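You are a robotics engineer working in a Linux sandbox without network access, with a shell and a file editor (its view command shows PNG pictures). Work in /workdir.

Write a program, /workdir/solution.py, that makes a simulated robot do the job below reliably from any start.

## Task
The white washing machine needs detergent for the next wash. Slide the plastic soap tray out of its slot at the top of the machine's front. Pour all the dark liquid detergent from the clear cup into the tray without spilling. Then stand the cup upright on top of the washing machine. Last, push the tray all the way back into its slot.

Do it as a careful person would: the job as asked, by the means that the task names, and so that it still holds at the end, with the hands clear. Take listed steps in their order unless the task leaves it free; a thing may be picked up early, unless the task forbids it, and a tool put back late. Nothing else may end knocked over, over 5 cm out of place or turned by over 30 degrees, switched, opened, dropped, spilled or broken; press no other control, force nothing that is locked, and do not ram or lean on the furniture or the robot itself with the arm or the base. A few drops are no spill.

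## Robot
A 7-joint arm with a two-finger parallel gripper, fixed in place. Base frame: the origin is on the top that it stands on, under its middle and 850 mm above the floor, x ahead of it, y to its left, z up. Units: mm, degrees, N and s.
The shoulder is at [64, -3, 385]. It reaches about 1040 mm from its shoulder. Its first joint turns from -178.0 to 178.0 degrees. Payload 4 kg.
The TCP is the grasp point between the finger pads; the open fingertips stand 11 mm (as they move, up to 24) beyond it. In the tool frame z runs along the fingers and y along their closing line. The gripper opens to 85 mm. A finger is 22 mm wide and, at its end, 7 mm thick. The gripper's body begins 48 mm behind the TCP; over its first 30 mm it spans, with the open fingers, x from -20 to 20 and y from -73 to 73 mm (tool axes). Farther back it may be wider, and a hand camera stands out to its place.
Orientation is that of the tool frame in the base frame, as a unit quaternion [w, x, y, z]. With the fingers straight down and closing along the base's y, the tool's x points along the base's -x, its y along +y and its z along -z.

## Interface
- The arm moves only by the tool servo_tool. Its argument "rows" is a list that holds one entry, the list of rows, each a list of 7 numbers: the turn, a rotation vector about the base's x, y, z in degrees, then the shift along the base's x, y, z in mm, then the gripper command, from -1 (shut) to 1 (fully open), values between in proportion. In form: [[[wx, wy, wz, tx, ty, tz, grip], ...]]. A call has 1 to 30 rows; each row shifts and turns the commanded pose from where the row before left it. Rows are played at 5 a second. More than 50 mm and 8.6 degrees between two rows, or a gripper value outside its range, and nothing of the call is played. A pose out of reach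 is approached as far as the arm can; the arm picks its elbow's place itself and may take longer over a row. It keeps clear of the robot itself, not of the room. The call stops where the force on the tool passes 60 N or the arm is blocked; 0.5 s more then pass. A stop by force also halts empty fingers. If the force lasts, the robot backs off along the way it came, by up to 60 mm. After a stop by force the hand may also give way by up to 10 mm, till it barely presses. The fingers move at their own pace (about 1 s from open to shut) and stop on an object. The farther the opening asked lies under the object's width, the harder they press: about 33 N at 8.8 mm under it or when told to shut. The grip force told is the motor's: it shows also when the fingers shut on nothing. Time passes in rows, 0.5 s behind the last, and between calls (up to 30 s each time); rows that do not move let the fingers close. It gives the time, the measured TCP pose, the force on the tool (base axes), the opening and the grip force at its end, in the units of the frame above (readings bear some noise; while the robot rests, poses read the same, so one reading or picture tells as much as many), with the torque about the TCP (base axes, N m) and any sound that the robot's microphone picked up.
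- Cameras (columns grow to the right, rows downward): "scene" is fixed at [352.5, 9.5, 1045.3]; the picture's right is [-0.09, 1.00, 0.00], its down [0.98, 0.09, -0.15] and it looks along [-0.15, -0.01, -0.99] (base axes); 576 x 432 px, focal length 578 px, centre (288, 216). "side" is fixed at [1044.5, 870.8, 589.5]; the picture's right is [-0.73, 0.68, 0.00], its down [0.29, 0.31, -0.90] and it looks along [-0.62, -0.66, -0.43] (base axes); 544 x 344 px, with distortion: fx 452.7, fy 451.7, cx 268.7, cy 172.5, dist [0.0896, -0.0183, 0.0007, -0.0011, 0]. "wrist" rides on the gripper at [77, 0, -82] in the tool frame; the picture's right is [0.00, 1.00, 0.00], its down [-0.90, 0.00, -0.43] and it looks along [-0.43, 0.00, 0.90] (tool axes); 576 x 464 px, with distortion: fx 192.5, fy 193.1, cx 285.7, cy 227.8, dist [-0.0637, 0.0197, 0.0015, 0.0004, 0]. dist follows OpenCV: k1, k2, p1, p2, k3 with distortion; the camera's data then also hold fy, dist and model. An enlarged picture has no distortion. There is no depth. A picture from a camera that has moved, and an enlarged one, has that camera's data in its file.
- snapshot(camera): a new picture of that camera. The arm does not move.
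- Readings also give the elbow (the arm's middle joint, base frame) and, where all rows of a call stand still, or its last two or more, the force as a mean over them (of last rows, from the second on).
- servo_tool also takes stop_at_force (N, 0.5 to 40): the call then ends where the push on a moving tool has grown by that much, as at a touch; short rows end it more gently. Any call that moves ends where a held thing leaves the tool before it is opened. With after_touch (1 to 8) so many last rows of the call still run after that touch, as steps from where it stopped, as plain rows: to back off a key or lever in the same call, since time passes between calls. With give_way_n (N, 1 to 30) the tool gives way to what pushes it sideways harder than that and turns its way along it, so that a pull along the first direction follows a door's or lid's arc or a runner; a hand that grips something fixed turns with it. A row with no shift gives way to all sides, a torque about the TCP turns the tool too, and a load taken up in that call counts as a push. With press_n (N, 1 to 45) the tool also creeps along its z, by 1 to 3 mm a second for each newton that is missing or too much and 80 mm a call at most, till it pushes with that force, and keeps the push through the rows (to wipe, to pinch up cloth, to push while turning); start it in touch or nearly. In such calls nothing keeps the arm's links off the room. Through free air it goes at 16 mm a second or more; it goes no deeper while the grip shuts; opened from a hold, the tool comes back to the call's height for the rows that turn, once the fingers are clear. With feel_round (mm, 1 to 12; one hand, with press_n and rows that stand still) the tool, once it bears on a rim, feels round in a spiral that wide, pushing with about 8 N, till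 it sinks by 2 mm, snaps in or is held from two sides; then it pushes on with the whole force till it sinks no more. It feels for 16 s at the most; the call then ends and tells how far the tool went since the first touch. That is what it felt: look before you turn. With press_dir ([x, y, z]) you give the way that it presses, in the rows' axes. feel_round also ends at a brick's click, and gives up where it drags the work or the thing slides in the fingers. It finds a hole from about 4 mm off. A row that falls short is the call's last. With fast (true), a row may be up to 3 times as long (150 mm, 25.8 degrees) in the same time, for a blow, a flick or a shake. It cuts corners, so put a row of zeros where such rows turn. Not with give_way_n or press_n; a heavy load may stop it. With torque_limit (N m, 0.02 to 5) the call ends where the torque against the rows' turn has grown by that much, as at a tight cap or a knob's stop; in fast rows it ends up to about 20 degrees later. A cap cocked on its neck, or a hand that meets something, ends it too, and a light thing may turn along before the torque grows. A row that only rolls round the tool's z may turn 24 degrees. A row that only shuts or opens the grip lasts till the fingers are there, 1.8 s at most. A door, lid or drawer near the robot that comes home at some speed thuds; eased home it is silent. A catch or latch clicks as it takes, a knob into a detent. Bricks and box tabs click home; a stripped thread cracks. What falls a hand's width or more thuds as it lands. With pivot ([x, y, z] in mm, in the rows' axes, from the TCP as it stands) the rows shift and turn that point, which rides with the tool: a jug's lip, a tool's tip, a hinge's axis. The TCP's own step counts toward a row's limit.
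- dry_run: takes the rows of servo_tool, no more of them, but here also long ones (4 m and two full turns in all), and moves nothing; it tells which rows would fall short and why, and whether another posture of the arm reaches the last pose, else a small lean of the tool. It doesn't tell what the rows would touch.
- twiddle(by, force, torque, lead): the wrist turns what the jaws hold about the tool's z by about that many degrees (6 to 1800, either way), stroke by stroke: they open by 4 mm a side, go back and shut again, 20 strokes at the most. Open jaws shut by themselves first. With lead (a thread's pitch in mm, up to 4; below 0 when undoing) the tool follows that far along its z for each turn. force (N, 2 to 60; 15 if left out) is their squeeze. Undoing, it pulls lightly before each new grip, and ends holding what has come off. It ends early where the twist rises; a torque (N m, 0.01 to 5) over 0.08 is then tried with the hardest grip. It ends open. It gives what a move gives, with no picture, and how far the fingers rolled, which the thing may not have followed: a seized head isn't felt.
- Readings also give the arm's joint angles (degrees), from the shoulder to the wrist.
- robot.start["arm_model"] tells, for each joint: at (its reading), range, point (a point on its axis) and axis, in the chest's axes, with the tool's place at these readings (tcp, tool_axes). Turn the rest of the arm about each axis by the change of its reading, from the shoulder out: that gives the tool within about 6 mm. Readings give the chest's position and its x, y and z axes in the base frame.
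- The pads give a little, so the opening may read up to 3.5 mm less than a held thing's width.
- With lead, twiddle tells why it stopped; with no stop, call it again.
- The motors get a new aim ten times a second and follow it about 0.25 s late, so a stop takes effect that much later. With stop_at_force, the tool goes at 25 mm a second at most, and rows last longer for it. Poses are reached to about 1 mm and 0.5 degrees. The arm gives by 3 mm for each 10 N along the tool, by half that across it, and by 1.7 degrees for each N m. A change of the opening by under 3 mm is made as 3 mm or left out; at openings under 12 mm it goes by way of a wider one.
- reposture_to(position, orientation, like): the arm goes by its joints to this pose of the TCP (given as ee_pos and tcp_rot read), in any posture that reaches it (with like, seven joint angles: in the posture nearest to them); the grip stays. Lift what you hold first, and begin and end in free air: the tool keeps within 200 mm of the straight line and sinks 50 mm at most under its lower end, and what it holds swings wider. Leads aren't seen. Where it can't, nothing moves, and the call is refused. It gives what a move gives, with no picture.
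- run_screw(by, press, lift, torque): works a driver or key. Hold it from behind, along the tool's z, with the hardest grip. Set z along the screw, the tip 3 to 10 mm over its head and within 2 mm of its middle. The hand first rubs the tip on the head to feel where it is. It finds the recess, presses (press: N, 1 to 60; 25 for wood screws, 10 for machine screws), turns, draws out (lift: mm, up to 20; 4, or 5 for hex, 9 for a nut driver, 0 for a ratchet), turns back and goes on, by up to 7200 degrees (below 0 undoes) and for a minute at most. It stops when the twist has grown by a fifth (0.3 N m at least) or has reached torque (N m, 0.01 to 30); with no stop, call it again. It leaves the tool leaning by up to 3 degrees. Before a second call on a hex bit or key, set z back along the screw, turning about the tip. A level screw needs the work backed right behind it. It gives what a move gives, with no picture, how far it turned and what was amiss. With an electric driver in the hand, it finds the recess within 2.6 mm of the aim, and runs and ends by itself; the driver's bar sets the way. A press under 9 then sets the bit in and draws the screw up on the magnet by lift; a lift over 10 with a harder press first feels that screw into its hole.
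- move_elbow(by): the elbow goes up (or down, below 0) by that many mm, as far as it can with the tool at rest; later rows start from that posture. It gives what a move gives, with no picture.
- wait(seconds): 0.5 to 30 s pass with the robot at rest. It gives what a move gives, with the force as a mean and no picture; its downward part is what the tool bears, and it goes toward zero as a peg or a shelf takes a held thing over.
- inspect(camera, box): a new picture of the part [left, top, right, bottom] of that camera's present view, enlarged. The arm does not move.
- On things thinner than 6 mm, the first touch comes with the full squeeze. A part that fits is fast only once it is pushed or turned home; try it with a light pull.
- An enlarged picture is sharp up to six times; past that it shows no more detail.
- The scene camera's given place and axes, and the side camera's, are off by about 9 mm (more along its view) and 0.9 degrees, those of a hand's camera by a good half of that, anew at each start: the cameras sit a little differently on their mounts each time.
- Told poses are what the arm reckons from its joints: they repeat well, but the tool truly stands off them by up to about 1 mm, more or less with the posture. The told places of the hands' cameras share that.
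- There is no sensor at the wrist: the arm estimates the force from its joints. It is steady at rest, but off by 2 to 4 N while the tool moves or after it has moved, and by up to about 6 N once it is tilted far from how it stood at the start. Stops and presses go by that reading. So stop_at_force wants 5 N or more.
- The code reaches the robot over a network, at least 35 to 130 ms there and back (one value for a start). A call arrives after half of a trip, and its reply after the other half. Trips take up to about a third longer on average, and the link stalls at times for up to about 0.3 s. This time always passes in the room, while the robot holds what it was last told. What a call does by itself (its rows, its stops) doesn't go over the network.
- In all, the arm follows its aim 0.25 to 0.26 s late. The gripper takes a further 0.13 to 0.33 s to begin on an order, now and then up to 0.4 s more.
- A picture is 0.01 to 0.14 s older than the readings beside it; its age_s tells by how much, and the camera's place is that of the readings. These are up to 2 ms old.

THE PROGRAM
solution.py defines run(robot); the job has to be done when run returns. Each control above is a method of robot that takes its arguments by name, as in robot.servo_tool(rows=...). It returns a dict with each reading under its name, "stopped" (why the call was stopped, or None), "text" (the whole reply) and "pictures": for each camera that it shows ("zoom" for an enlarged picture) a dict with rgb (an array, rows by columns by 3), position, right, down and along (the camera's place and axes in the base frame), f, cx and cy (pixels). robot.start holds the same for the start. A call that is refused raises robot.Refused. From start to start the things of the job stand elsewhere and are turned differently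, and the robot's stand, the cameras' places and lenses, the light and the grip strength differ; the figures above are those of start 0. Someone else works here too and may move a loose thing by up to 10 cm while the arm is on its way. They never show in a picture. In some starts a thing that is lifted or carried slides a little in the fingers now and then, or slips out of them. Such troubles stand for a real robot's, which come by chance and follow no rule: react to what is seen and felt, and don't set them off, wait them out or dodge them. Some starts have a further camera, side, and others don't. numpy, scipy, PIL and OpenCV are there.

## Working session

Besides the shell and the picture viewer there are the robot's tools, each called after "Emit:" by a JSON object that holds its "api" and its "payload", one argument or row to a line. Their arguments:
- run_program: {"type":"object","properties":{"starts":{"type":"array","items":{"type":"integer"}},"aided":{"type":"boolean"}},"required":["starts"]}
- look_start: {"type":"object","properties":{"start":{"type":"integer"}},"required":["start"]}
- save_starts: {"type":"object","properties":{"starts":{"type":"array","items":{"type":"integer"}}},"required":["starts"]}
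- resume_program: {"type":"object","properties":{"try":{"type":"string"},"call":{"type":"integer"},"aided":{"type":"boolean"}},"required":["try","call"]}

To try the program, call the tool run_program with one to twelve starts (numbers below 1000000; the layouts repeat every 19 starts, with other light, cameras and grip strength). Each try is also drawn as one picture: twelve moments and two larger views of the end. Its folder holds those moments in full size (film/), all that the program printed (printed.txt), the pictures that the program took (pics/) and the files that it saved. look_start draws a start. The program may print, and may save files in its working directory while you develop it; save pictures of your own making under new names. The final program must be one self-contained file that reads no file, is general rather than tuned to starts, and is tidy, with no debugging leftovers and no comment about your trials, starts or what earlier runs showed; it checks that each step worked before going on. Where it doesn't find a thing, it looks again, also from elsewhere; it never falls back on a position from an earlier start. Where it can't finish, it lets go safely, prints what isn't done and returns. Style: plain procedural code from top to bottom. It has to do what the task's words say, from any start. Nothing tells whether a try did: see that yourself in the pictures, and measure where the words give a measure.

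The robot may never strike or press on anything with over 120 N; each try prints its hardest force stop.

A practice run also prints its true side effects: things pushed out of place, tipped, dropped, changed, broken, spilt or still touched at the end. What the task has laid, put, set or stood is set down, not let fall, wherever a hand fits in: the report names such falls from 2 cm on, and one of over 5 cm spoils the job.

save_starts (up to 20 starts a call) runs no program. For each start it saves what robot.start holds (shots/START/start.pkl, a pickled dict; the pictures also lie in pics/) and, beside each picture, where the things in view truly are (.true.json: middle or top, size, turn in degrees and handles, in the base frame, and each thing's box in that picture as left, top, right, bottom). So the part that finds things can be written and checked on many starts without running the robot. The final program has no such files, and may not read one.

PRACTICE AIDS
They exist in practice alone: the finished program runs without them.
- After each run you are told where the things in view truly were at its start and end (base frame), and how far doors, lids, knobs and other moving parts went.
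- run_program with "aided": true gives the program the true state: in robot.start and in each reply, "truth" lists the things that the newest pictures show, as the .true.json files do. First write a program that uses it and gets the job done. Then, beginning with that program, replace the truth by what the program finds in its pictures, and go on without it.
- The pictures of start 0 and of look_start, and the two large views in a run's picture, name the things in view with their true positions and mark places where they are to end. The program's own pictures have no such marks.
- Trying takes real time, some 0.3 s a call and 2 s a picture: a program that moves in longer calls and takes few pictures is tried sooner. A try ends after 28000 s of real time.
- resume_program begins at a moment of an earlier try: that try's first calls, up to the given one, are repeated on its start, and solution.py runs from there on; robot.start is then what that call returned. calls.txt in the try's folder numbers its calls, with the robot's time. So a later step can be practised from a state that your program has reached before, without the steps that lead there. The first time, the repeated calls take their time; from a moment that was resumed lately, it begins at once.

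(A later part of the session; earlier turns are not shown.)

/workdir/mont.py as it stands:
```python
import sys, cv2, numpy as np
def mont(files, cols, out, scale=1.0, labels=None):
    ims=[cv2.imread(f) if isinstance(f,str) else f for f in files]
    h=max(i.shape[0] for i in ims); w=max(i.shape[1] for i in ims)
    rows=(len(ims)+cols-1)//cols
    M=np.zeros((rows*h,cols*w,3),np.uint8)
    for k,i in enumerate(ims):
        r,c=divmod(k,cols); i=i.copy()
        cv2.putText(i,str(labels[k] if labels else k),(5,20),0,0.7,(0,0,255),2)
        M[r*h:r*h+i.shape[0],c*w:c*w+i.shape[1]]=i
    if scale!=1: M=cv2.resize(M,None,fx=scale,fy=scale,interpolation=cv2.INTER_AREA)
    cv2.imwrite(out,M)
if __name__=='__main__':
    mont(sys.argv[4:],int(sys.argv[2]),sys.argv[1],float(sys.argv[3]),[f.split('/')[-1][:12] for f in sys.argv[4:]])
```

View /workdir/v/side_a.png

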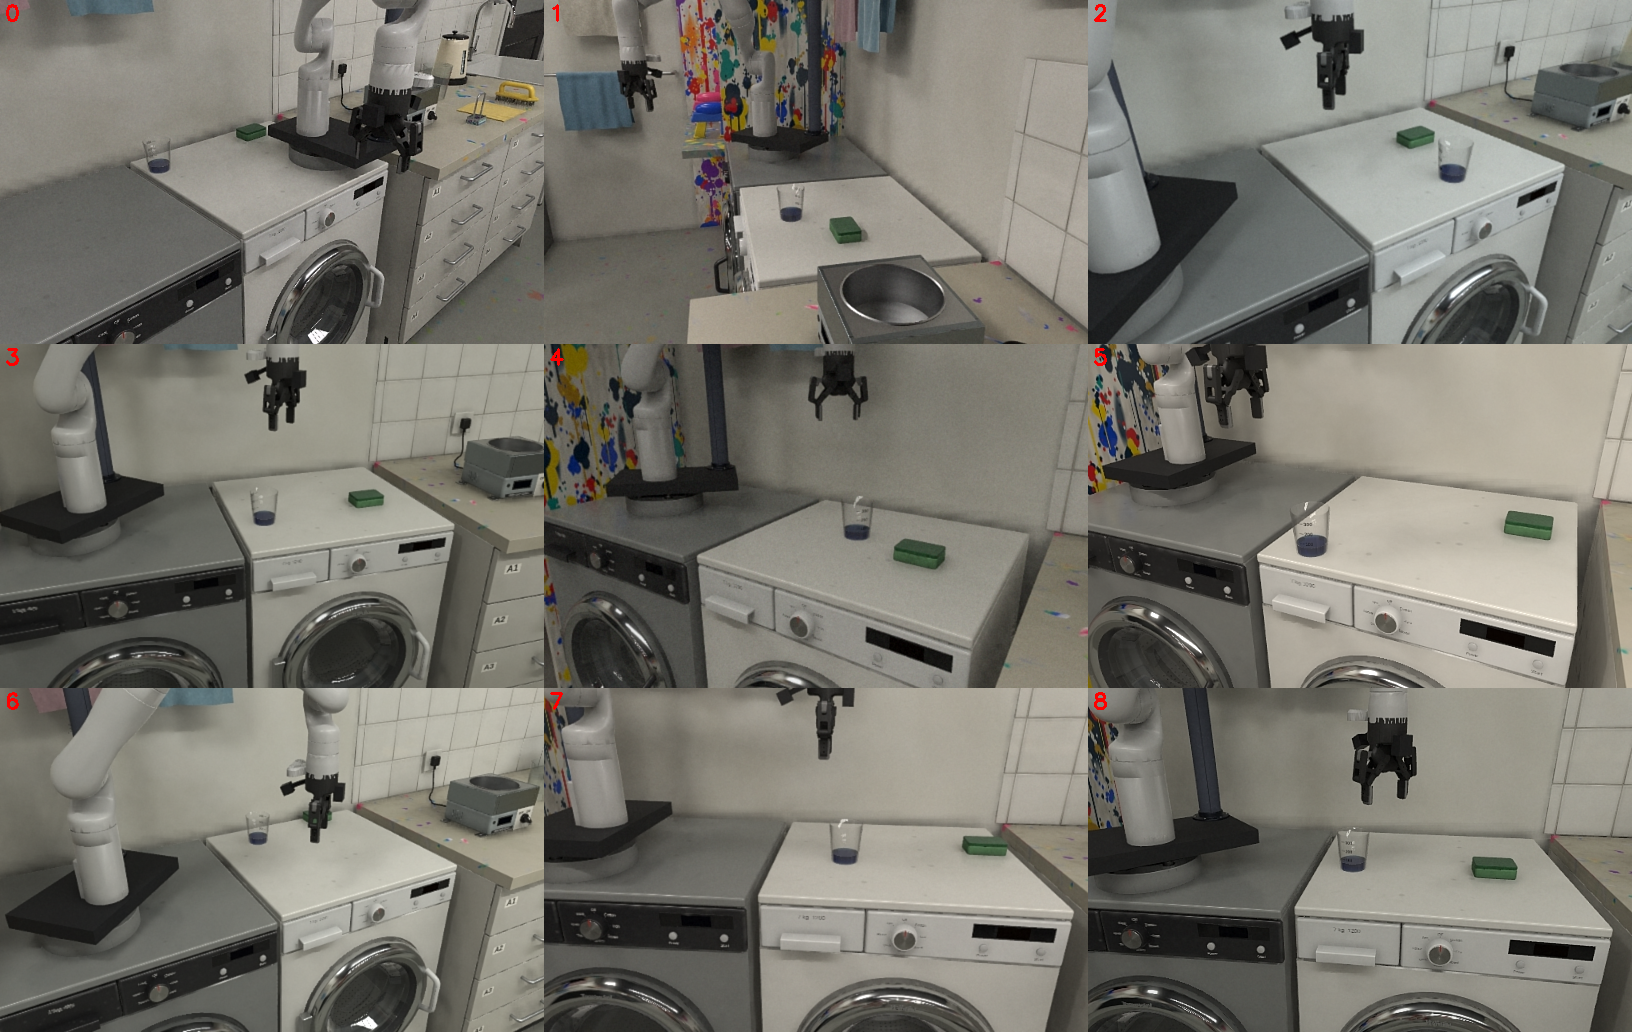

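```bash
cd /workdir; python3 -c "
import pickle,json,numpy as np
from scipy.spatial.transform import Rotation as R
np.set_printoptions(precision=3,suppress=True,linewidth=200)
for i in range(19):
    d=pickle.load(open(f'shots/{i}/start.pkl','rb'))
    q=d['tcp_rot']; T=R.from_quat([q[1],q[2],q[3],q[0]]).as_matrix()
    w=d['pictures']['wrist']
    print(i,T.T@(w['position']-d['ee_pos']),T.T@w['along'],w['f'],w['rgb'].shape,w.get('dist'), d['joint angles'])
    s=d['pictures']['scene']; print('     scene',s['f'],s['rgb'].shape,s.get('dist'), 'side',d['pictures']['side']['position'])
"
```

```text
0 [ 77.299   0.691 -81.801] [-0.429 -0.     0.903] 192.5 (464, 576, 3) [-0.064  0.02   0.002  0.     0.   ] [53.6, 37.4, -4.9, 87.3, 3.7, 55.5, 120.4]
     scene 578.3 (432, 576, 3) None side [1044.5  870.8  589.5]
1 [ 77.201   0.446 -81.9  ] [-0.43  -0.001  0.903] 192.5 (464, 576, 3) [-0.064  0.02   0.002  0.     0.   ] [9.9, 35.4, 42.6, 91.3, -25.9, 63.6, -140.8]
     scene 513.1 (432, 576, 3) None side [1482.8 1144.4  554.4]
2 [ 77.9   0.  -82. ] [-0.43   0.001  0.903] 192.5 (464, 576, 3) [-0.064  0.02   0.002  0.     0.   ] [51.5, 25.5, -6.8, 107.8, 4.0, 46.8, 119.7]
     scene 482.4 (432, 576, 3) None side [ 481.8 -409.2  479.2]
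3 [ 76.6   0.8 -81.9] [-0.431  0.001  0.902] 192.5 (464, 576, 3) [-0.064  0.02   0.002  0.     0.   ] [15.0, 31.9, -25.9, 84.7, 14.5, 66.7, 136.7]
     scene 497.1 (432, 576, 3) None side [ 967.6 -720.4  555.9]
4 [ 77.2  -0.8 -81.6] [-0.429 -0.001  0.903] 192.5 (464, 576, 3) [-0.064  0.02   0.002  0.     0.   ] [60.4, 34.1, -7.5, 82.4, 4.7, 63.8, 111.3]
     scene 467.0 (432, 576, 3) None side [1347.2  180.   370.3]
5 [ 76.201  -0.005 -81.6  ] [-0.429  0.001  0.903] 192.5 (464, 576, 3) [-0.064  0.02   0.002  0.     0.   ] [-14.7, 23.9, 22.7, 102.8, -11.0, 55.5, -138.3]
     scene 364.0 (432, 576, 3) None side [ 947.9 -891.1  439.5]
6 [ 77.9   0.5 -81.9] [-0.431  0.     0.902] 192.5 (464, 576, 3) [-0.064  0.02   0.002  0.     0.   ] [21.3, 40.1, -17.3, 91.1, 14.3, 51.0, 136.2]
     scene 356.1 (432, 576, 3) None side [ 683.9 -736.8  634.8]
7 [ 76.137   0.    -81.752] [-0.429  0.001  0.903] 192.5 (464, 576, 3) [-0.064  0.02   0.002  0.     0.   ] [-32.1, 43.8, -57.1, 89.6, 38.8, 68.1, 147.4]
     scene 513.0 (432, 576, 3) None side [ 590.3 -872.2  372.1]
8 [ 77.636  -0.147 -81.956] [-0.431 -0.001  0.902] 192.5 (464, 576, 3) [-0.064  0.02   0.002  0.     0.   ] [42.0, 37.8, -7.7, 91.2, 6.0, 51.4, 128.0]
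     scene 401.2 (432, 576, 3) None side [1029.4 -200.6  381.7]
9 [ 75.7   0.2 -81.7] [-0.432 -0.001  0.902] 192.5 (464, 576, 3) [-0.064  0.02   0.002  0.     0.   ] [4.6, 42.8, -31.5, 89.0, 25.5, 55.5, 136.0]
     scene 529.3 (432, 576, 3) None side [1175.7 1000.1  391.9]
10 [ 76.036   0.736 -81.854] [-0.428  0.002  0.904] 192.5 (464, 576, 3) [-0.064  0.02   0.002  0.     0.   ] [-38.8, 47.5, -70.4, 88.5, 45.7, 76.7, 143.4]
     scene 504.7 (432, 576, 3) None side [1133.8 1009.2  363.5]
11 [ 76.399  -0.753 -81.7  ] [-0.43  -0.001  0.903] 192.5 (464, 576, 3) [-0.064  0.02   0.002  0.     0.   ] [94.6, 31.6, -7.3, 96.5, 4.8, 52.2, 76.2]
     scene 514.4 (432, 576, 3) None side [201.  939.4 436.5]
12 [ 77.7  -0.4 -81.9] [-0.429  0.002  0.903] 192.5 (464, 576, 3) [-0.064  0.02   0.002  0.     0.   ] [38.6, 32.2, -7.1, 94.9, 4.7, 53.2, 132.5]
     scene 593.5 (432, 576, 3) None side [ 537.1 -457.2  441.5]
13 [ 78.   -0.1 -82. ] [-0.431 -0.001  0.902] 192.5 (464, 576, 3) [-0.064  0.02   0.002  0.     0.   ] [61.0, 38.9, -5.6, 87.8, 4.4, 53.5, 112.0]
     scene 485.0 (432, 576, 3) None side [1166.8  905.3  454.4]
14 [ 76.361  -0.705 -81.647] [-0.432  0.002  0.902] 192.5 (464, 576, 3) [-0.064  0.02   0.002  0.     0.   ] [82.0, 24.8, -6.7, 93.2, 3.1, 62.2, 90.3]
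     scene 371.2 (432, 576, 3) None side [ 821.2 -344.   382.6]
15 [ 77.464  -0.864 -82.144] [-0.432  0.001  0.902] 192.5 (464, 576, 3) [-0.064  0.02   0.002  0.     0.   ] [58.2, 39.1, -6.1, 88.6, 4.8, 52.6, 114.2]
     scene 491.7 (432, 576, 3) None side [ 715.  -417.7  364.5]
16 [ 77.701   0.445 -81.7  ] [-0.43   0.     0.903] 192.5 (464, 576, 3) [-0.064  0.02   0.002  0.     0.   ] [-3.7, 27.6, -38.3, 104.3, 20.5, 55.1, 136.6]
     scene 519.1 (432, 576, 3) None side [1112.4 1093.6  387.2]
17 [ 78.   -0.1 -82. ] [-0.43  -0.002  0.903] 192.5 (464, 576, 3) [-0.064  0.02   0.002  0.     0.   ] [24.5, 49.3, 47.5, 78.0, -36.9, 68.6, -153.7]
     scene 364.9 (432, 576, 3) None side [1282.6   27.5  506.9]
18 [ 77.5  -0.7 -81.6] [-0.431  0.     0.902] 192.5 (464, 576, 3) [-0.064  0.02   0.002  0.     0.   ] [11.4, 25.2, -27.0, 105.1, 14.0, 52.9, 135.2]
     scene 494.4 (432, 576, 3) None side [1193.  -706.8  434.2]
```

```bash
cd /workdir; cat > kin0.py <<'E'
import pickle,numpy as np
from scipy.spatial.transform import Rotation as R
np.set_printoptions(precision=3,suppress=True,linewidth=200)
def zero(m):
    P=np.array(m['point']);A=np.array(m['axis']);A/=np.linalg.norm(A,axis=1)[:,None]
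    tcp=np.array(m['tcp']);T=np.array(m['tool_axes']).T
    for j in range(7):
        r=R.from_rotvec(A[j]*np.radians(-m['at'][j])).as_matrix()
        for k in range(j+1,7):
            P[k]=P[j]+r@(P[k]-P[j]);A[k]=r@A[k]
        tcp=P[j]+r@(tcp-P[j]);T=r@T
    return P,A,tcp,T
for i in [0,1,7]:
    d=pickle.load(open(f'shots/{i}/start.pkl','rb'))
    for x in zero(d['arm_model']): print(x)
    print(d['arm_model']['range'])
E
python3 kin0.py
```

```text
[[  60.       0.    -128.3  ]
 [  59.975   -5.36     0.   ]
 [  59.997  -11.779  210.388]
 [  59.935   -5.364  420.794]
 [  59.864    0.994  629.252]
 [  59.972    1.22   735.182]
 [  59.947    1.394  902.582]]
[[ 0.  0.  1.]
 [-0.  1.  0.]
 [-0. -0. -1.]
 [-0.  1. -0.]
 [ 0. -0. -1.]
 [-0.  1. -0.]
 [ 0.  0. -1.]]
[  59.978    1.419 1044.682]
[[-1.  0. -0.]
 [-0. -1. -0.]
 [-0. -0.  1.]]
[[-175.0, 175.0], [-126.0, 126.0], [-175.0, 175.0], [2.0, 145.0], [-175.0, 175.0], [-117.0, 117.0], [-175.0, 175.0]]
[[  60.       0.    -128.3  ]
 [  59.978   -5.376    0.   ]
 [  59.929  -11.778  210.414]
 [  59.915   -5.31   420.774]
 [  59.866    0.951  629.201]
 [  59.856    1.139  735.141]
 [  59.836    1.4    902.641]]
[[ 0.  0.  1.]
 [-0.  1.  0.]
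 [ 0. -0. -1.]
 [-0.  1. -0.]
 [ 0.  0. -1.]
 [-0.  1. -0.]
 [ 0.  0. -1.]]
[  59.777    1.414 1044.641]
[[-1.  0. -0.]
 [-0. -1. -0.]
 [-0. -0.  1.]]
[[-175.0, 175.0], [-126.0, 126.0], [-175.0, 175.0], [2.0, 145.0], [-175.0, 175.0], [-117.0, 117.0], [-175.0, 175.0]]
[[  60.       0.    -128.3  ]
 [  59.99    -5.438   -0.   ]
 [  59.978  -11.757  210.379]
 [  59.884   -5.367  420.822]
 [  59.871    1.041  629.325]
 [  59.928    1.247  735.258]
 [  59.903    1.348  902.658]]
[[ 0.  0.  1.]
 [ 0.  1.  0.]
 [ 0.  0. -1.]
 [ 0.  1.  0.]
 [ 0.  0. -1.]
 [ 0.  1.  0.]
 [ 0. -0. -1.]]
[  59.87     1.351 1044.759]
[[-1.  0. -0.]
 [-0. -1.  0.]
 [-0.  0.  1.]]
[[-175.0, 175.0], [-126.0, 126.0], [-175.0, 175.0], [2.0, 145.0], [-175.0, 175.0], [-117.0, 117.0], [-175.0, 175.0]]
```

```bash
cd /workdir; cat > solution.py <<'E'
import numpy as np
from scipy.spatial.transform import Rotation as R
def quat(M):
    q=R.from_matrix(M).as_quat(); return [float(q[3]),float(q[0]),float(q[1]),float(q[2])]
def rot(r):
    q=r['tcp_rot']; return R.from_quat([q[1],q[2],q[3],q[0]]).as_matrix()
def run(robot):
    s=robot.start
    print(s.keys()); print(s['truth'])
    print([m for m in dir(robot) if not m.startswith('_')])
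    for cam in ['side','scene']:
        pass
    r=robot.inspect(camera='side',box=[200,200,330,290]); print(r.keys(), r['text']); print({k:(v.shape if k=='rgb' else v) for k,v in r['pictures']['zoom'].items()})
    r=robot.inspect(camera='side',box=[260,125,350,185])
    r=robot.inspect(camera='scene',box=[240,200,336,272])
    r=robot.inspect(camera='wrist',box=[290,170,400,260]); print({k:(v.shape if k=='rgb' else v) for k,v in r['pictures']['zoom'].items()})
    r=robot.inspect(camera='wrist',box=[150,230,440,464])
    r=robot.servo_tool(rows=[[[0,0,0,0,-40,0,1]]*7]); print(r.keys(),r['text'], list(r['pictures']))
    r=robot.dry_run(rows=[[[0,0,0,0,-40,0,1],[0,0,0,900,0,0,1]]]); print(r.keys(),r['text'])
    r=robot.servo_tool(rows=[[[0,0,0,0,0,-30,1]]*7]); print(r['text'], list(r['pictures']))
    r=robot.snapshot(camera='wrist');print(r.keys(),r['text'])
    r=robot.inspect(camera='wrist',box=[300,100,560,310])
E
```

```text
(no output)
```

Emit:
{"api": "run_program", "payload": {
  "starts": [7],
  "aided": true
}}

```text
start 7: the program ran to its end; ended at 5 s after 10 calls; force stops 0; side effects: none; picture: runs/002_start7/film.png
truly, at the start (base frame, mm): apron washer soap drawer middle [534.0, -43.0, -80.0], slid to 0.0 (shut 0.0, open 200.0); blending cup middle [592.0, 88.0, 48.0], turned 87.0 degrees; apron washer top top [720.0, 155.0, 0.0], turned 0.0 degrees; apron washer program dial middle [715.0, -135.0, -73.0], turned to -0.0 degrees (shut 0.0, open 315.0); apron dryer start button middle [355.0, -146.0, -89.0], slid to -0.0 (shut 0.0, open 2.0)
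truly, at the end (base frame, mm): apron washer soap drawer middle [534.0, -43.0, -80.0], slid to 0.0 (shut 0.0, open 200.0); blending cup middle [592.0, 88.0, 48.0], turned 87.0 degrees; apron washer top top [720.0, 155.0, 0.0], turned 0.0 degrees; apron washer program dial middle [715.0, -135.0, -73.0], turned to -0.0 degrees (shut 0.0, open 315.0); apron dryer start button middle [355.0, -146.0, -89.0], slid to -0.0 (shut 0.0, open 2.0); apron dryer power button middle [250.0, -146.0, -89.0], slid to -0.0 (shut 0.0, open 2.0); apron washer power button middle [870.0, -127.0, -89.0], slid to -0.0 (shut 0.0, open 2.0)
truly, parts that move: apron washer soap drawer slides from 0 (shut) to 200 (open) mm: 0 at the start, 0 to 0 on the way, 0 at the end; apron washer program dial turns from 0 (shut) to 315 (open) degrees: -0 at the start, -0 to -0 on the way, -0 at the end; apron dryer start button slides from 0 (shut) to 2 (open) mm: -0 at the start, -0 to -0 on the way, -0 at the end; apron dryer power button slides from 0 (shut) to 2 (open) mm: -0 at the start, -0 to -0 on the way, -0 at the end; apron washer power button slides from 0 (shut) to 2 (open) mm: -0 at the start, -0 to -0 on the way, -0 at the end
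.0, 530.0], 'yaw': 0.0}, {'name': 'apron washer program dial', 'centre': [715.0, -135.0, -73.0], 'handles': [[715.0, -137.0, -73.0]], 'moves': 'turns', 'axis': [0.0, 1.0, 0.0], 'pivot': [715.0, -124.0, -73.0], 'now': -0.0, 'shut_open': [0.0, 315.0]}, {'name': 'apron dryer start button', 'centre': [355.0, -146.0, -89.0], 'handles': [[355.0, -148.0, -89.0]], 'moves': 'slides', 'axis': [0.0, 1.0, 0.0], 'now': -0.0, 'shut_open': [0.0, 2.0]}]
['Refused', 'start']
dict_keys(['stopped', 'text', '3.87 times; it has an f, cx and cy of its own', 'truth', 'pictures']) 3.87 times; it has an f, cx and cy of its own
{'position': array([ 590.3, -872.2,  372.1]), 'right': array([0.9972, 0.0752, 0.    ]), 'down': array([ 0.0264, -0.3504, -0.9362]), 'along': array([-0.0704,  0.9336, -0.3514]), 'f': 1635.4, 'cx': 286.0, 'cy': -106.2, 'age_s': 0.084, 'rgb': (346, 544, 3)}
{'position': array([467.4,   3.2, 351.3]), 'right': array([-3.0e-04,  1.0e+00,  1.4e-03]), 'down': array([ 9.022e-01, -2.000e-04,  4.313e-01]), 'along': array([ 0.4313,  0.0015, -0.9022]), 'f': 965.0, 'cx': -17.0, 'cy': 297.0, 'age_s': 0.087, 'rgb': (461, 576, 3)}
dict_keys(['stopped', 'text', 'time_s', 'ee_pos', 'tcp_rot', 'force', 'ft_torque', 'grip_width', 'grip_force', 'joint angles', 'elbow', "joints allow a turn about the tool's z of", 'chest position', 'chest axes', 'truth', 'pictures']) time_s: 2.6
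ee_pos: [543.2, -277.7, 269.2]
tcp_rot: [0.001, 0.0, 1.0, 0.003]
force: [-0.5, 0.5, -1.0]
ft_torque: [-0.02, -0.05, 0.25]
grip_width: 85.2
grip_force: 0.0
joint angles: [-59.4, 57.7, -68.9, 72.6, 52.4, 82.4, 175.5]
elbow: [232.1, -308.0, 615.1]
joints allow a turn about the tool's z of: [360.0, 0.0]
chest position: [-0.0, 0.1, 384.8]
chest axes: [[1.0, -0.0001, 0.0], [0.0001, 1.0, 0.0], [0.0, 0.0, 1.0]] []
dict_keys(['stopped', 'text', 'would fall short', 'truth', 'pictures']) would fall short: row 2 (row 2: joint 7 at its end (1 is at the shoulder); short by 857.0 mm and 0.0 degrees; no clear posture reaches the last pose from here)
time_s: 4.9
ee_pos: [544.0, -276.6, 58.9]
tcp_rot: [0.001, 0.0, 1.0, 0.001]
force: [-0.7, 1.8, 0.2]
ft_torque: [-0.2, -0.02, 0.14]
grip_width: 85.2
grip_force: 0.1
joint angles: [-57.5, 73.8, -58.0, 81.0, 66.4, 62.6, 166.9]
elbow: [269.1, -344.3, 508.0]
joints allow a turn about the tool's z of: [360.0, -10.0]
chest position: [-0.0, 0.1, 384.8]
chest axes: [[1.0, 0.0, 0.0], [0.0, 1.0, 0.0], [0.0, 0.0, 1.0]] []
dict_keys(['stopped', 'text', 'taken', 'truth', 'pictures']) taken
```

```bash
cd /workdir; ls -R runs/002_start7 | head -40; cat runs/002_start7/calls.txt; python3 mont.py v/a.png 3 1 runs/002_start7/pics/*.png
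```

```text
runs/002_start7:
calls.txt
film
film.png
pics
printed.txt
solution.py

runs/002_start7/film:
00_0s.png
01_0s.png
02_0s.png
03_5s.png
04_5s.png
05_5s.png
06_5s.png
07_5s.png
08_5s.png
09_5s.png
10_5s.png
11_5s.png

runs/002_start7/pics:
000_scene.json
000_scene.png
000_side.json
000_side.png
000_wrist.json
000_wrist.png
001_zoom.json
001_zoom.png
002_zoom.json
002_zoom.png
003_zoom.json
003_zoom.png
004_zoom.json
004_zoom.png
005_zoom.json
005_zoom.png
009_wrist.json
1 0.1 s inspect
2 0.2 s inspect
3 0.3 s inspect
4 0.4 s inspect
5 0.6 s inspect
6 2.6 s servo_tool
7 2.8 s dry_run
8 4.9 s servo_tool
9 5.0 s snapshot
10 5.2 s inspect
```

View /workdir/v/a.png

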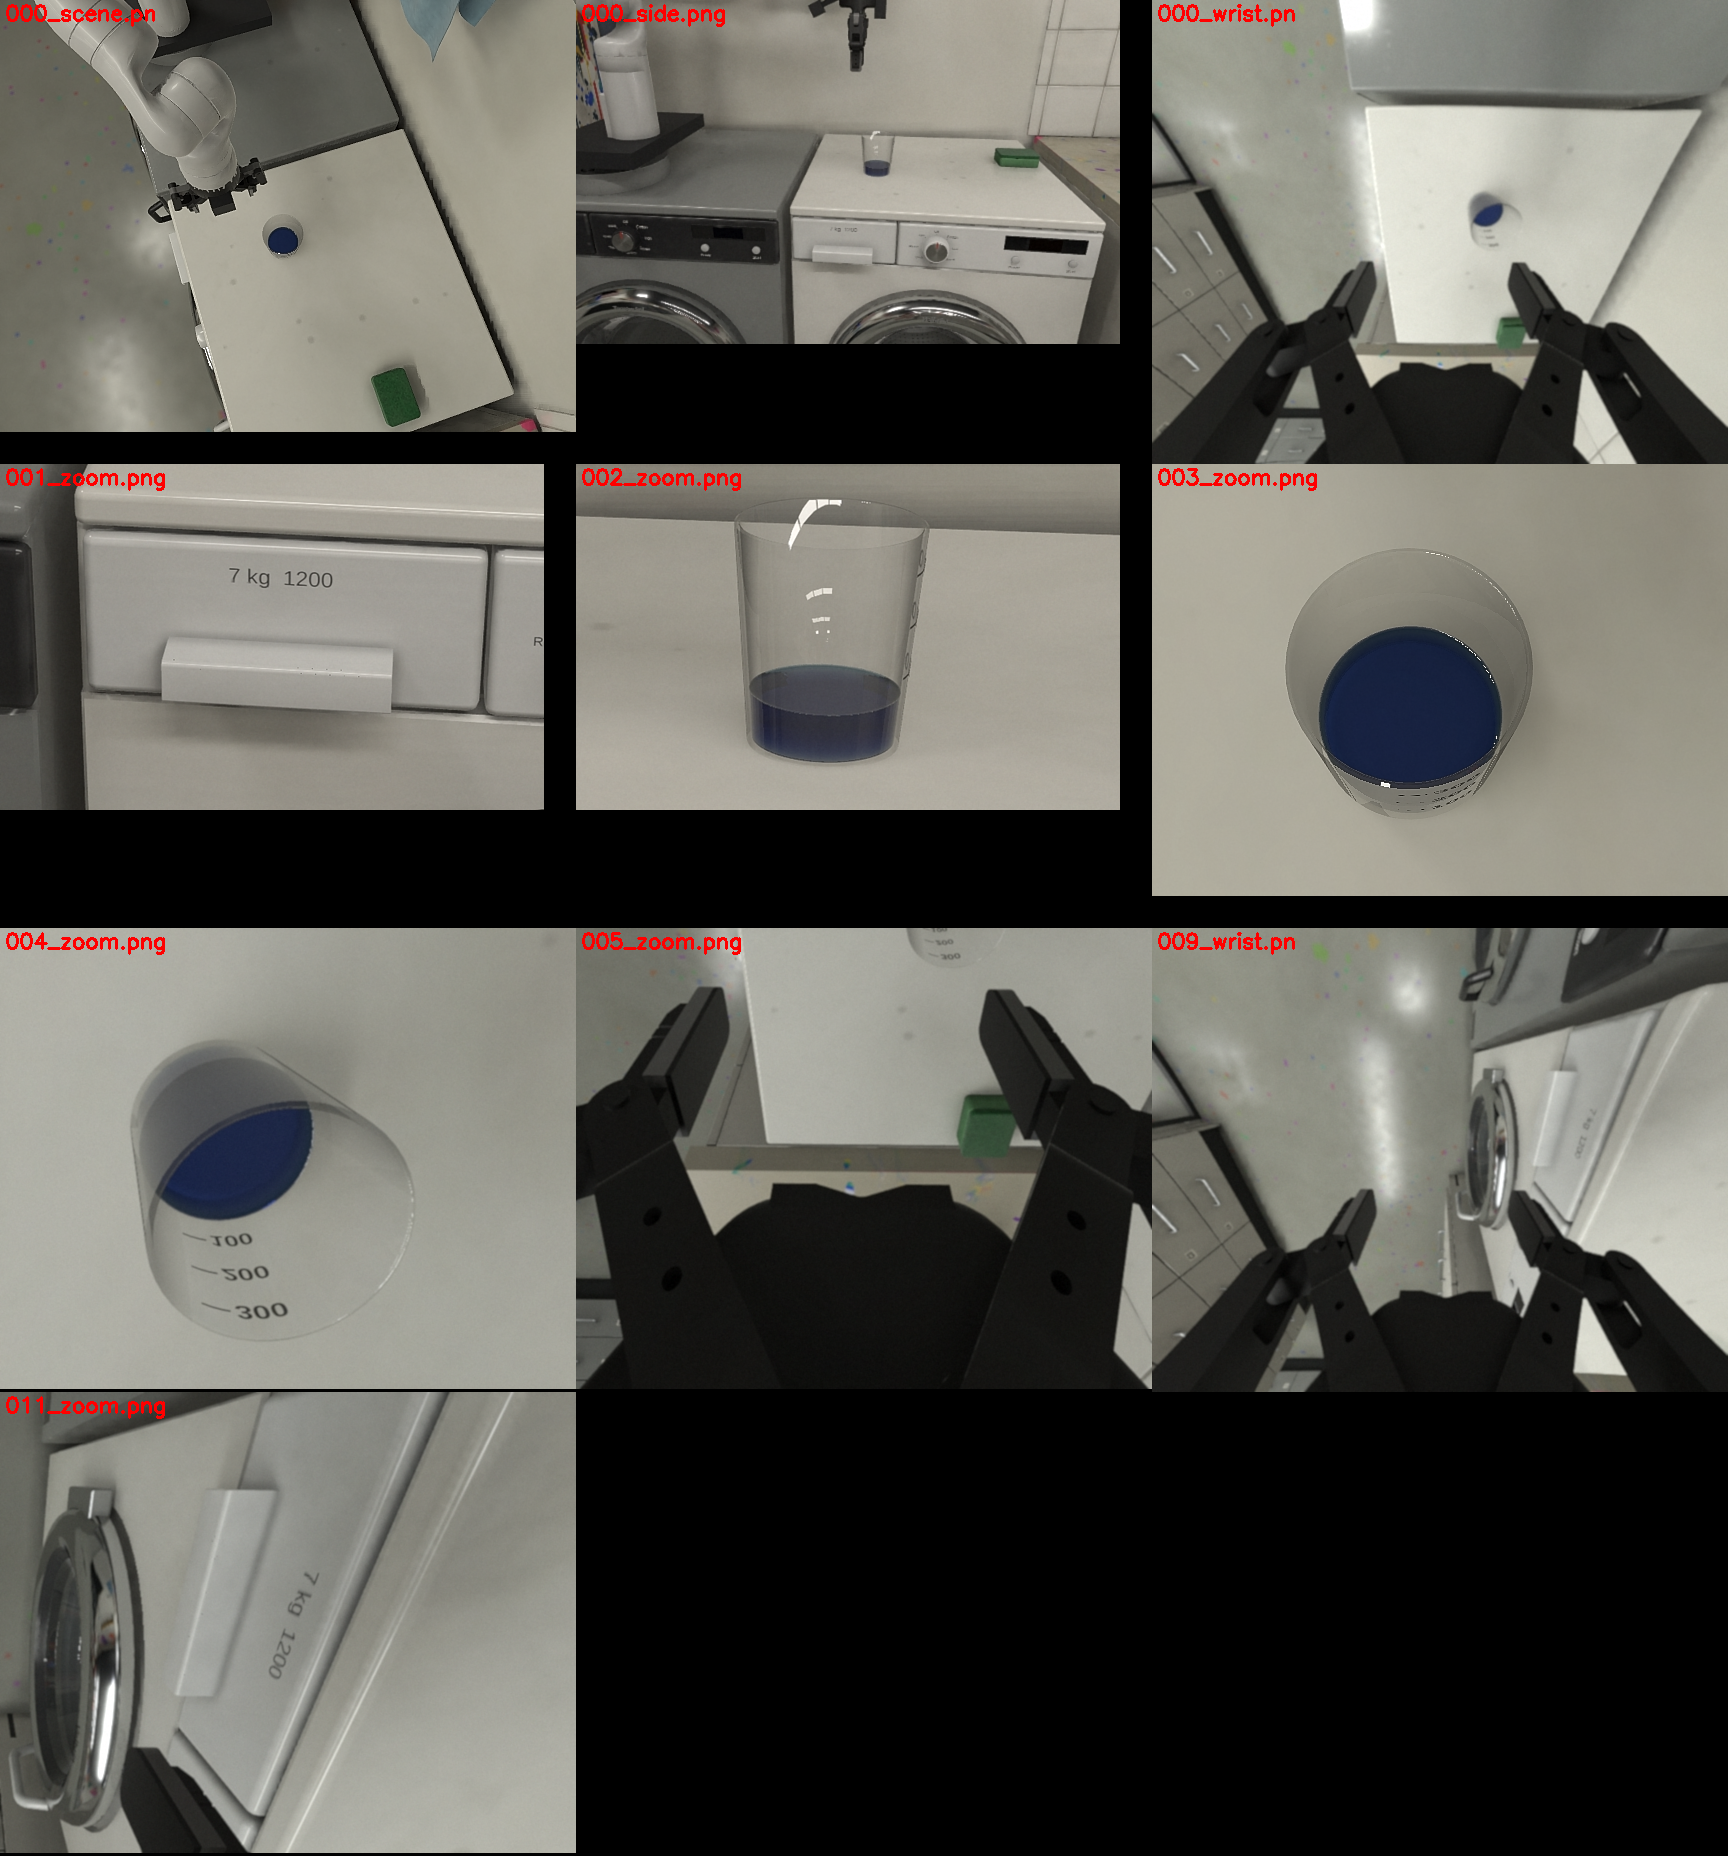

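View /workdir/runs/002_start7/film.png

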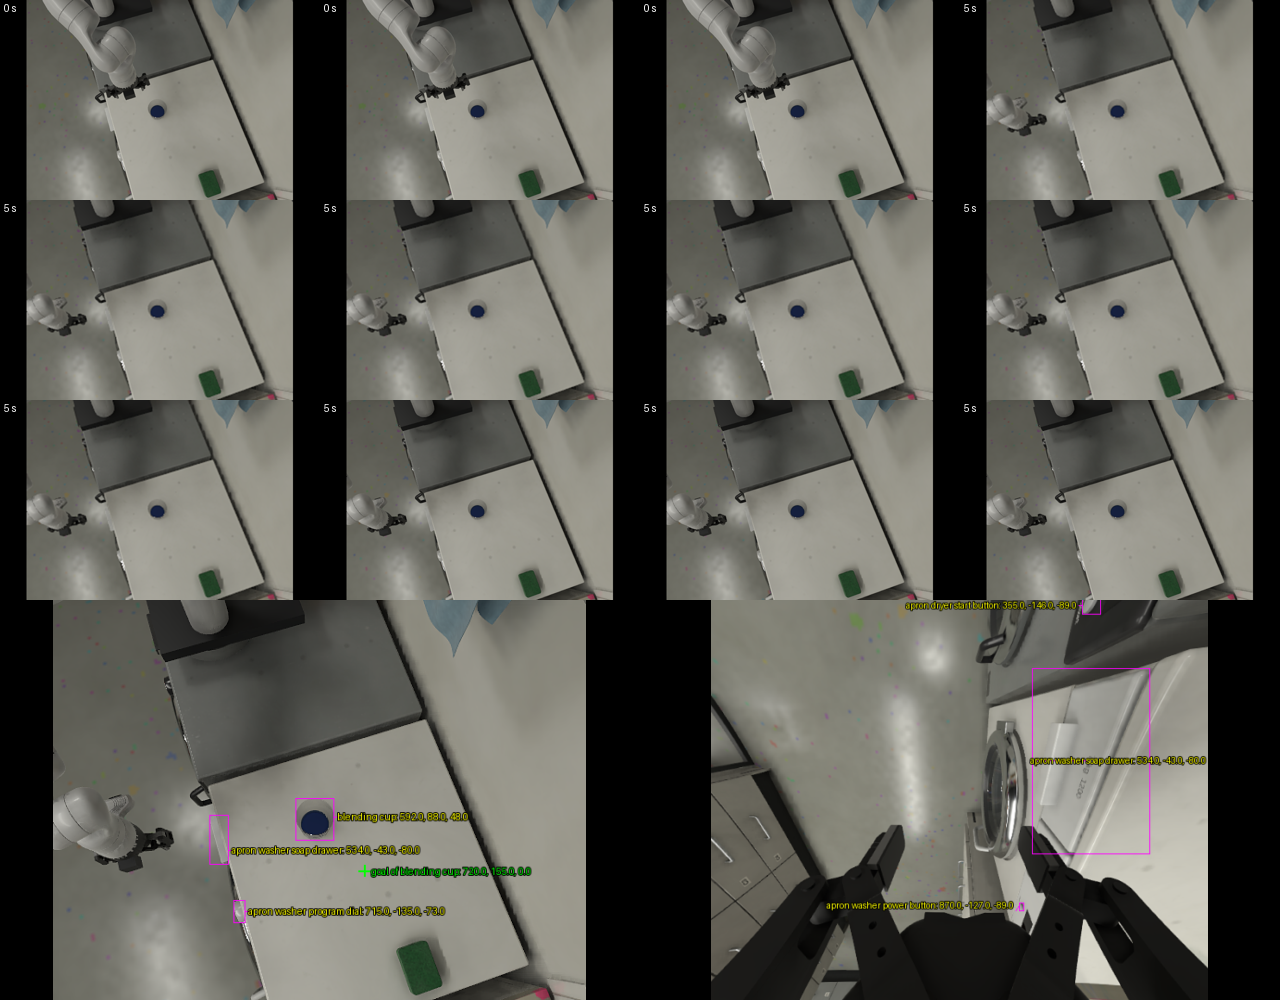

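```bash
cd /workdir; cat > lib0.py <<'E'
import numpy as np, pickle
from scipy.spatial.transform import Rotation as R
np.set_printoptions(precision=2,suppress=True,linewidth=200)
UP=np.array([0,0,1.])
def unit(v):
    v=np.asarray(v,float); return v/np.linalg.norm(v,axis=-1,keepdims=True)
def quat(M):
    q=R.from_matrix(M).as_quat(); return [float(q[3]),float(q[0]),float(q[1]),float(q[2])]
def rot(r):
    q=r['tcp_rot']; return R.from_quat([q[1],q[2],q[3],q[0]]).as_matrix()
def turn(axis,deg): return R.from_rotvec(unit(axis)*np.radians(deg)).as_matrix()
def arm_of(start):
    m=start['arm_model']; c=np.array(start['chest position'])
    P=np.array(m['point'])+c; A=unit(m['axis'])
    K=np.array([np.cross(np.eye(3),a) for a in A])
    return dict(P=P,A=A,K=K,KK=K@K,at=np.array(m['at']),tcp=np.array(m['tcp'])+c,T=R.from_matrix(np.array(m['tool_axes']).T).as_matrix(),lo=np.array(m['range'])[:,0],hi=np.array(m['range'])[:,1])
def fk(arm,q):
    q=np.atleast_2d(q); n=len(q); d=np.radians(q-arm['at'])
    M=np.tile(np.eye(3),(n,1,1)); p=np.tile(arm['P'][0],(n,1)); P=np.zeros((n,8,3)); A=np.zeros((n,7,3))
    nxt=np.vstack([arm['P'][1:],arm['tcp']])
    for j in range(7):
        P[:,j]=p; A[:,j]=M@arm['A'][j]
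        M=M@(np.eye(3)+np.sin(d[:,j])[:,None,None]*arm['K'][j]+(1-np.cos(d[:,j]))[:,None,None]*arm['KK'][j])
        p=p+M@(nxt[j]-arm['P'][j])
    P[:,7]=p
    return P,A,M@arm['T']
def ik(arm,q,pos,T,its=60,margin=3):
    q=np.array(np.atleast_2d(q),float)
    for i in range(its):
        P,A,M=fk(arm,q)
        e=np.concatenate([(pos-P[:,7])/300,R.from_matrix(T@M.transpose(0,2,1)).as_rotvec()],1)
        J=np.concatenate([np.cross(A,P[:,7:]-P[:,:7])/300,A],2).transpose(0,2,1)
        dq=(J.transpose(0,2,1)@np.linalg.solve(J@J.transpose(0,2,1)+1e-3*np.eye(6),e[...,None]))[...,0]
        dq*=np.minimum(1,0.4/np.abs(dq).max(1,keepdims=True).clip(1e-9))
        q=np.clip(q+np.degrees(dq),arm['lo']+margin,arm['hi']-margin)
    return q,np.linalg.norm(e,axis=1)*300
def best_ik(arm,pos,T,q0,n=200):
    rng=np.random.default_rng(0)
    s=rng.uniform(arm['lo'],arm['hi'],(n,7)); s[:,1]=rng.uniform(0,90,n); s[:,2]*=0.5; s[:,0]=np.degrees(np.arctan2(pos[1],pos[0]))+rng.uniform(-50,50,n); s[0]=q0
    q,e=ik(arm,s,pos,T)
    P,A,M=fk(arm,q)
    c=np.where(e<1,0,1e6)-P[:,3,2]+0.3*np.abs(q-q0).sum(1)+20*np.maximum(0,15-np.minimum(q-arm['lo'],arm['hi']-q)).sum(1)
    i=c.argmin()
    return q[i] if e[i]<1 else None
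def frame(z,xhint):
    z=unit(z); y=unit(np.cross(z,xhint)); return np.column_stack([np.cross(y,z),y,z])
CAMP=np.array([77,0,-82.]); CAMR=np.array([[0,1,0],[-.903,0,-.43],[-.43,0,.903]]).T
def cam_pose(eye,at,uphint):
    a=unit(np.array(at,float)-eye); r=unit(np.cross(a,uphint)); C=np.column_stack([r,np.cross(a,r),a])
    T=R.from_matrix(C@CAMR.T).as_matrix(); return np.array(eye)-T@CAMP,T
S={}
def begin(robot):
    S.update(robot=robot,r=robot.start,arm=None,log=[],g=1.0)
    S['arm']=arm_of(robot.start if 'arm_model' in robot.start else pickle.load(open('/workdir/shots/0/start.pkl','rb')))
def note(r,tag=''):
    S['r']=r
    print(tag,'t',r['time_s'],'p',r['ee_pos'],'F',r['force'],'w',r['grip_width'],r['grip_force'],'q',r['joint angles'],r['stopped'] or '',{k:v for k,v in r.items() if k not in ('stopped','text','time_s','ee_pos','tcp_rot','force','ft_torque','grip_width','grip_force','joint angles','elbow',"joints allow a turn about the tool's z of",'chest position','chest axes','truth','pictures')} or '')
    return r
def jump(pos,T,q=None):
    pos=np.array(pos,float)
    if q is None: q=best_ik(S['arm'],pos,T,np.array(S['r']['joint angles']))
    if q is None: print('no ik',pos); return None
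    try: r=S['robot'].reposture_to(position=pos.tolist(),orientation=quat(T),like=q.tolist())
    except S['robot'].Refused as e: print('refused',e); return None
    print('   wanted',q)
    return note(r,'jump')
def move(pos=None,T=None,g=None,step=30,dstep=6,hold=0,**kw):
    r=S['r']; p0=np.array(r['ee_pos']); T0=rot(r)
    if g is not None: S['g']=g
    d=np.zeros(3) if pos is None else np.array(pos)-p0
    w=np.zeros(3) if T is None else np.degrees(R.from_matrix(T@T0.T).as_rotvec())
    n=max(1,int(np.ceil(max(np.linalg.norm(d)/step,np.linalg.norm(w)/dstep))))
    rows=[[*(w/n).tolist(),*(d/n).tolist(),S['g']]]*n+[[0,0,0,0,0,0,S['g']]]*hold
    for i in range(0,len(rows),30):
        r=note(S['robot'].servo_tool(rows=[rows[i:i+30]],**kw),'move')
        if r['stopped']: break
    return r
def project(pic,X):
    d=np.asarray(X,float)-pic['position']; z=d@pic['along']; x=d@pic['right']/z; y=d@pic['down']/z
    if pic.get('dist') is not None:
        k1,k2,p1,p2,k3=pic['dist']; r2=x*x+y*y; s=1+k1*r2+k2*r2*r2+k3*r2**3
        x,y=x*s+2*p1*x*y+p2*(r2+2*x*x),y*s+p1*(r2+2*y*y)+2*p2*x*y
    return np.stack([pic['cx']+pic['f']*x,pic['cy']+pic.get('fy',pic['f'])*y],-1)
def zoom(cam,X,mm):
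    pic=S['robot'].snapshot(camera=cam)['pictures'][cam]
    u,v=project(pic,X); h=mm/2*pic['f']/np.linalg.norm(X-pic['position']); H,W=pic['rgb'].shape[:2]
    return S['robot'].inspect(camera=cam,box=[int(max(0,u-h)),int(max(0,v-h*H/W)),int(min(W,u+h)),int(min(H,v+h*H/W))])
def truth(name,r=None):
    return [t for t in (r or S['robot'].start)['truth'] if name in t['name']][0]
E
cat > exp.py <<'E'
def run(robot):
    begin(robot)
    H=np.array([530,-148,-99.])
    move([543,-330,270])
    for eye,up in [([330,-260,-40],UP),([330,-260,-130],UP),([380,-330,-190],-UP)]:
        p,T=cam_pose(np.array(eye,float),H+[0,-60,0],up)
        if jump(p,T) is None:
            p,T=cam_pose(np.array(eye,float),H+[0,-60,0],np.array([0,1.,0]))
            if jump(p,T) is None: continue
        zoom('wrist',H,200)
        zoom('side',np.array(S['r']['ee_pos'])-100*rot(S['r'])[:,2],450)
E
cat lib0.py exp.py > solution.py
```

```text
(no output)
```

Emit:
{"api": "run_program", "payload": {
  "starts": [7],
  "aided": true
}}

```text
start 7: the program ran to its end; ended at 20 s after 12 calls; force stops 0; side effects: none; picture: runs/003_start7/film.png
truly, at the start (base frame, mm): apron washer soap drawer middle [534.0, -43.0, -80.0], slid to 0.0 (shut 0.0, open 200.0); blending cup middle [592.0, 88.0, 48.0], turned 87.0 degrees; apron washer top top [720.0, 155.0, 0.0], turned 0.0 degrees; apron washer program dial middle [715.0, -135.0, -73.0], turned to -0.0 degrees (shut 0.0, open 315.0); apron dryer start button middle [355.0, -146.0, -89.0], slid to -0.0 (shut 0.0, open 2.0)
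truly, at the end (base frame, mm): apron washer soap drawer middle [534.0, -43.0, -80.0], slid to 0.0 (shut 0.0, open 200.0); blending cup middle [592.0, 88.0, 48.0], turned 87.0 degrees; apron washer top top [720.0, 155.0, 0.0], turned 0.0 degrees; apron dryer start button middle [355.0, -146.0, -89.0], slid to -0.0 (shut 0.0, open 2.0); apron dryer power button middle [250.0, -146.0, -89.0], slid to -0.0 (shut 0.0, open 2.0); apron washer program dial middle [715.0, -135.0, -73.0], turned to -0.0 degrees (shut 0.0, open 315.0); apron dryer program dial middle [95.0, -154.0, -73.0], turned to -0.0 degrees (shut 0.0, open 315.0); apron washer door middle [722.0, -127.0, -408.0], turned to 0.0 degrees (shut 0.0, open 130.0)
truly, parts that move: apron washer soap drawer slides from 0 (shut) to 200 (open) mm: 0 at the start, 0 to 0 on the way, 0 at the end; apron washer program dial turns from 0 (shut) to 315 (open) degrees: -0 at the start, -0 to -0 on the way, -0 at the end; apron dryer start button slides from 0 (shut) to 2 (open) mm: -0 at the start, -0 to -0 on the way, -0 at the end; apron dryer power button slides from 0 (shut) to 2 (open) mm: -0 at the start, -0 to -0 on the way, -0 at the end; apron dryer program dial turns from 0 (shut) to 315 (open) degrees: -0 at the start, -0 to -0 on the way, -0 at the end; apron washer door turns from 0 (shut) to 130 (open) degrees: 0 at the start, 0 to 0 on the way, 0 at the end
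move t 3.1 p [542.4, -330.1, 269.5] F [-0.8, 1.4, 0.5] w 85.2 0.0 q [-62.5, 71.5, -91.5, 65.5, 73.4, 98.6, 175.4]  
refused it found no way there; nothing moved
   wanted [-71.98 101.45   0.65  64.72 114.51 -83.5   66.8 ]
jump t 13.2 p [438.1, -267.6, -71.8] F [-1.2, 3.1, -1.8] w 85.2 0.1 q [-71.9, 101.3, 0.6, 64.8, 114.6, -83.3, 66.9]  
no ik [ 437.46 -232.06 -147.99]
no ik [ 440.97 -266.53 -112.8 ]
   wanted [-73.39 120.07  -0.5   35.36 111.15 -98.65 157.02]
jump t 19.3 p [444.4, -278.2, -113.3] F [-3.0, 4.1, -1.3] w 85.2 0.0 q [-73.4, 120.0, -0.6, 35.5, 111.2, -98.5, 157.2]
```

```bash
cd /workdir; python3 mont.py v/a.png 2 1 runs/003_start7/pics/*zoom.png
```

```text
(no output)
```

View /workdir/v/a.png

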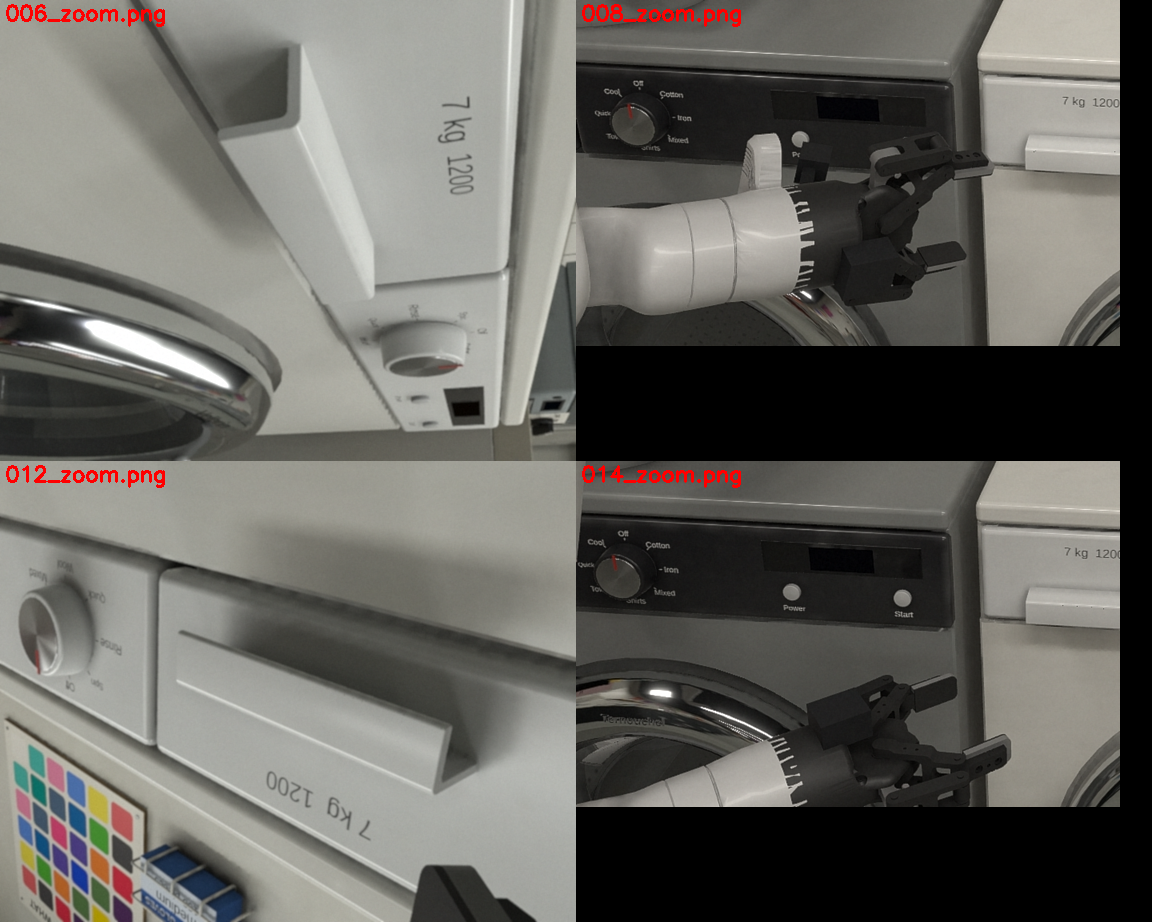

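```bash
cd /workdir; cat >> lib0.py <<'E'
def keep(r,name):
    pic=list(r['pictures'].values())[0]
    pickle.dump(dict(pic=pic,r={k:v for k,v in S['r'].items() if k!='pictures'}),open(name+'.pkl','wb'))
E
cat > exp.py <<'E'
def run(robot):
    begin(robot)
    p=np.array([570,-330,130.])
    for k,xh in enumerate([[1,0,0],[0,-1,0]]):
        jump(p,frame([0,0,-1],xh))
        keep(zoom('side',p+[0,0,90],420),f'hand{k}')
    move(g=-1,hold=5)
    keep(zoom('side',p+[0,0,90],420),f'hand2')
    move(g=0,hold=5)
    H=np.array([530,-148,-99.])
    for k,(eye,up) in enumerate([([400,-260,60],UP),([530,-260,100],[-1,0,0]),([370,-290,-70],[0,-1,0])]):
        p,T=cam_pose(np.array(eye,float),H,np.array(up,float))
        print(p,T)
        if jump(p,T) is None: continue
        keep(zoom('wrist',H+[0,0,30],260),f'h{k}')
E
cat lib0.py exp.py > solution.py
```

```text
(no output)
```

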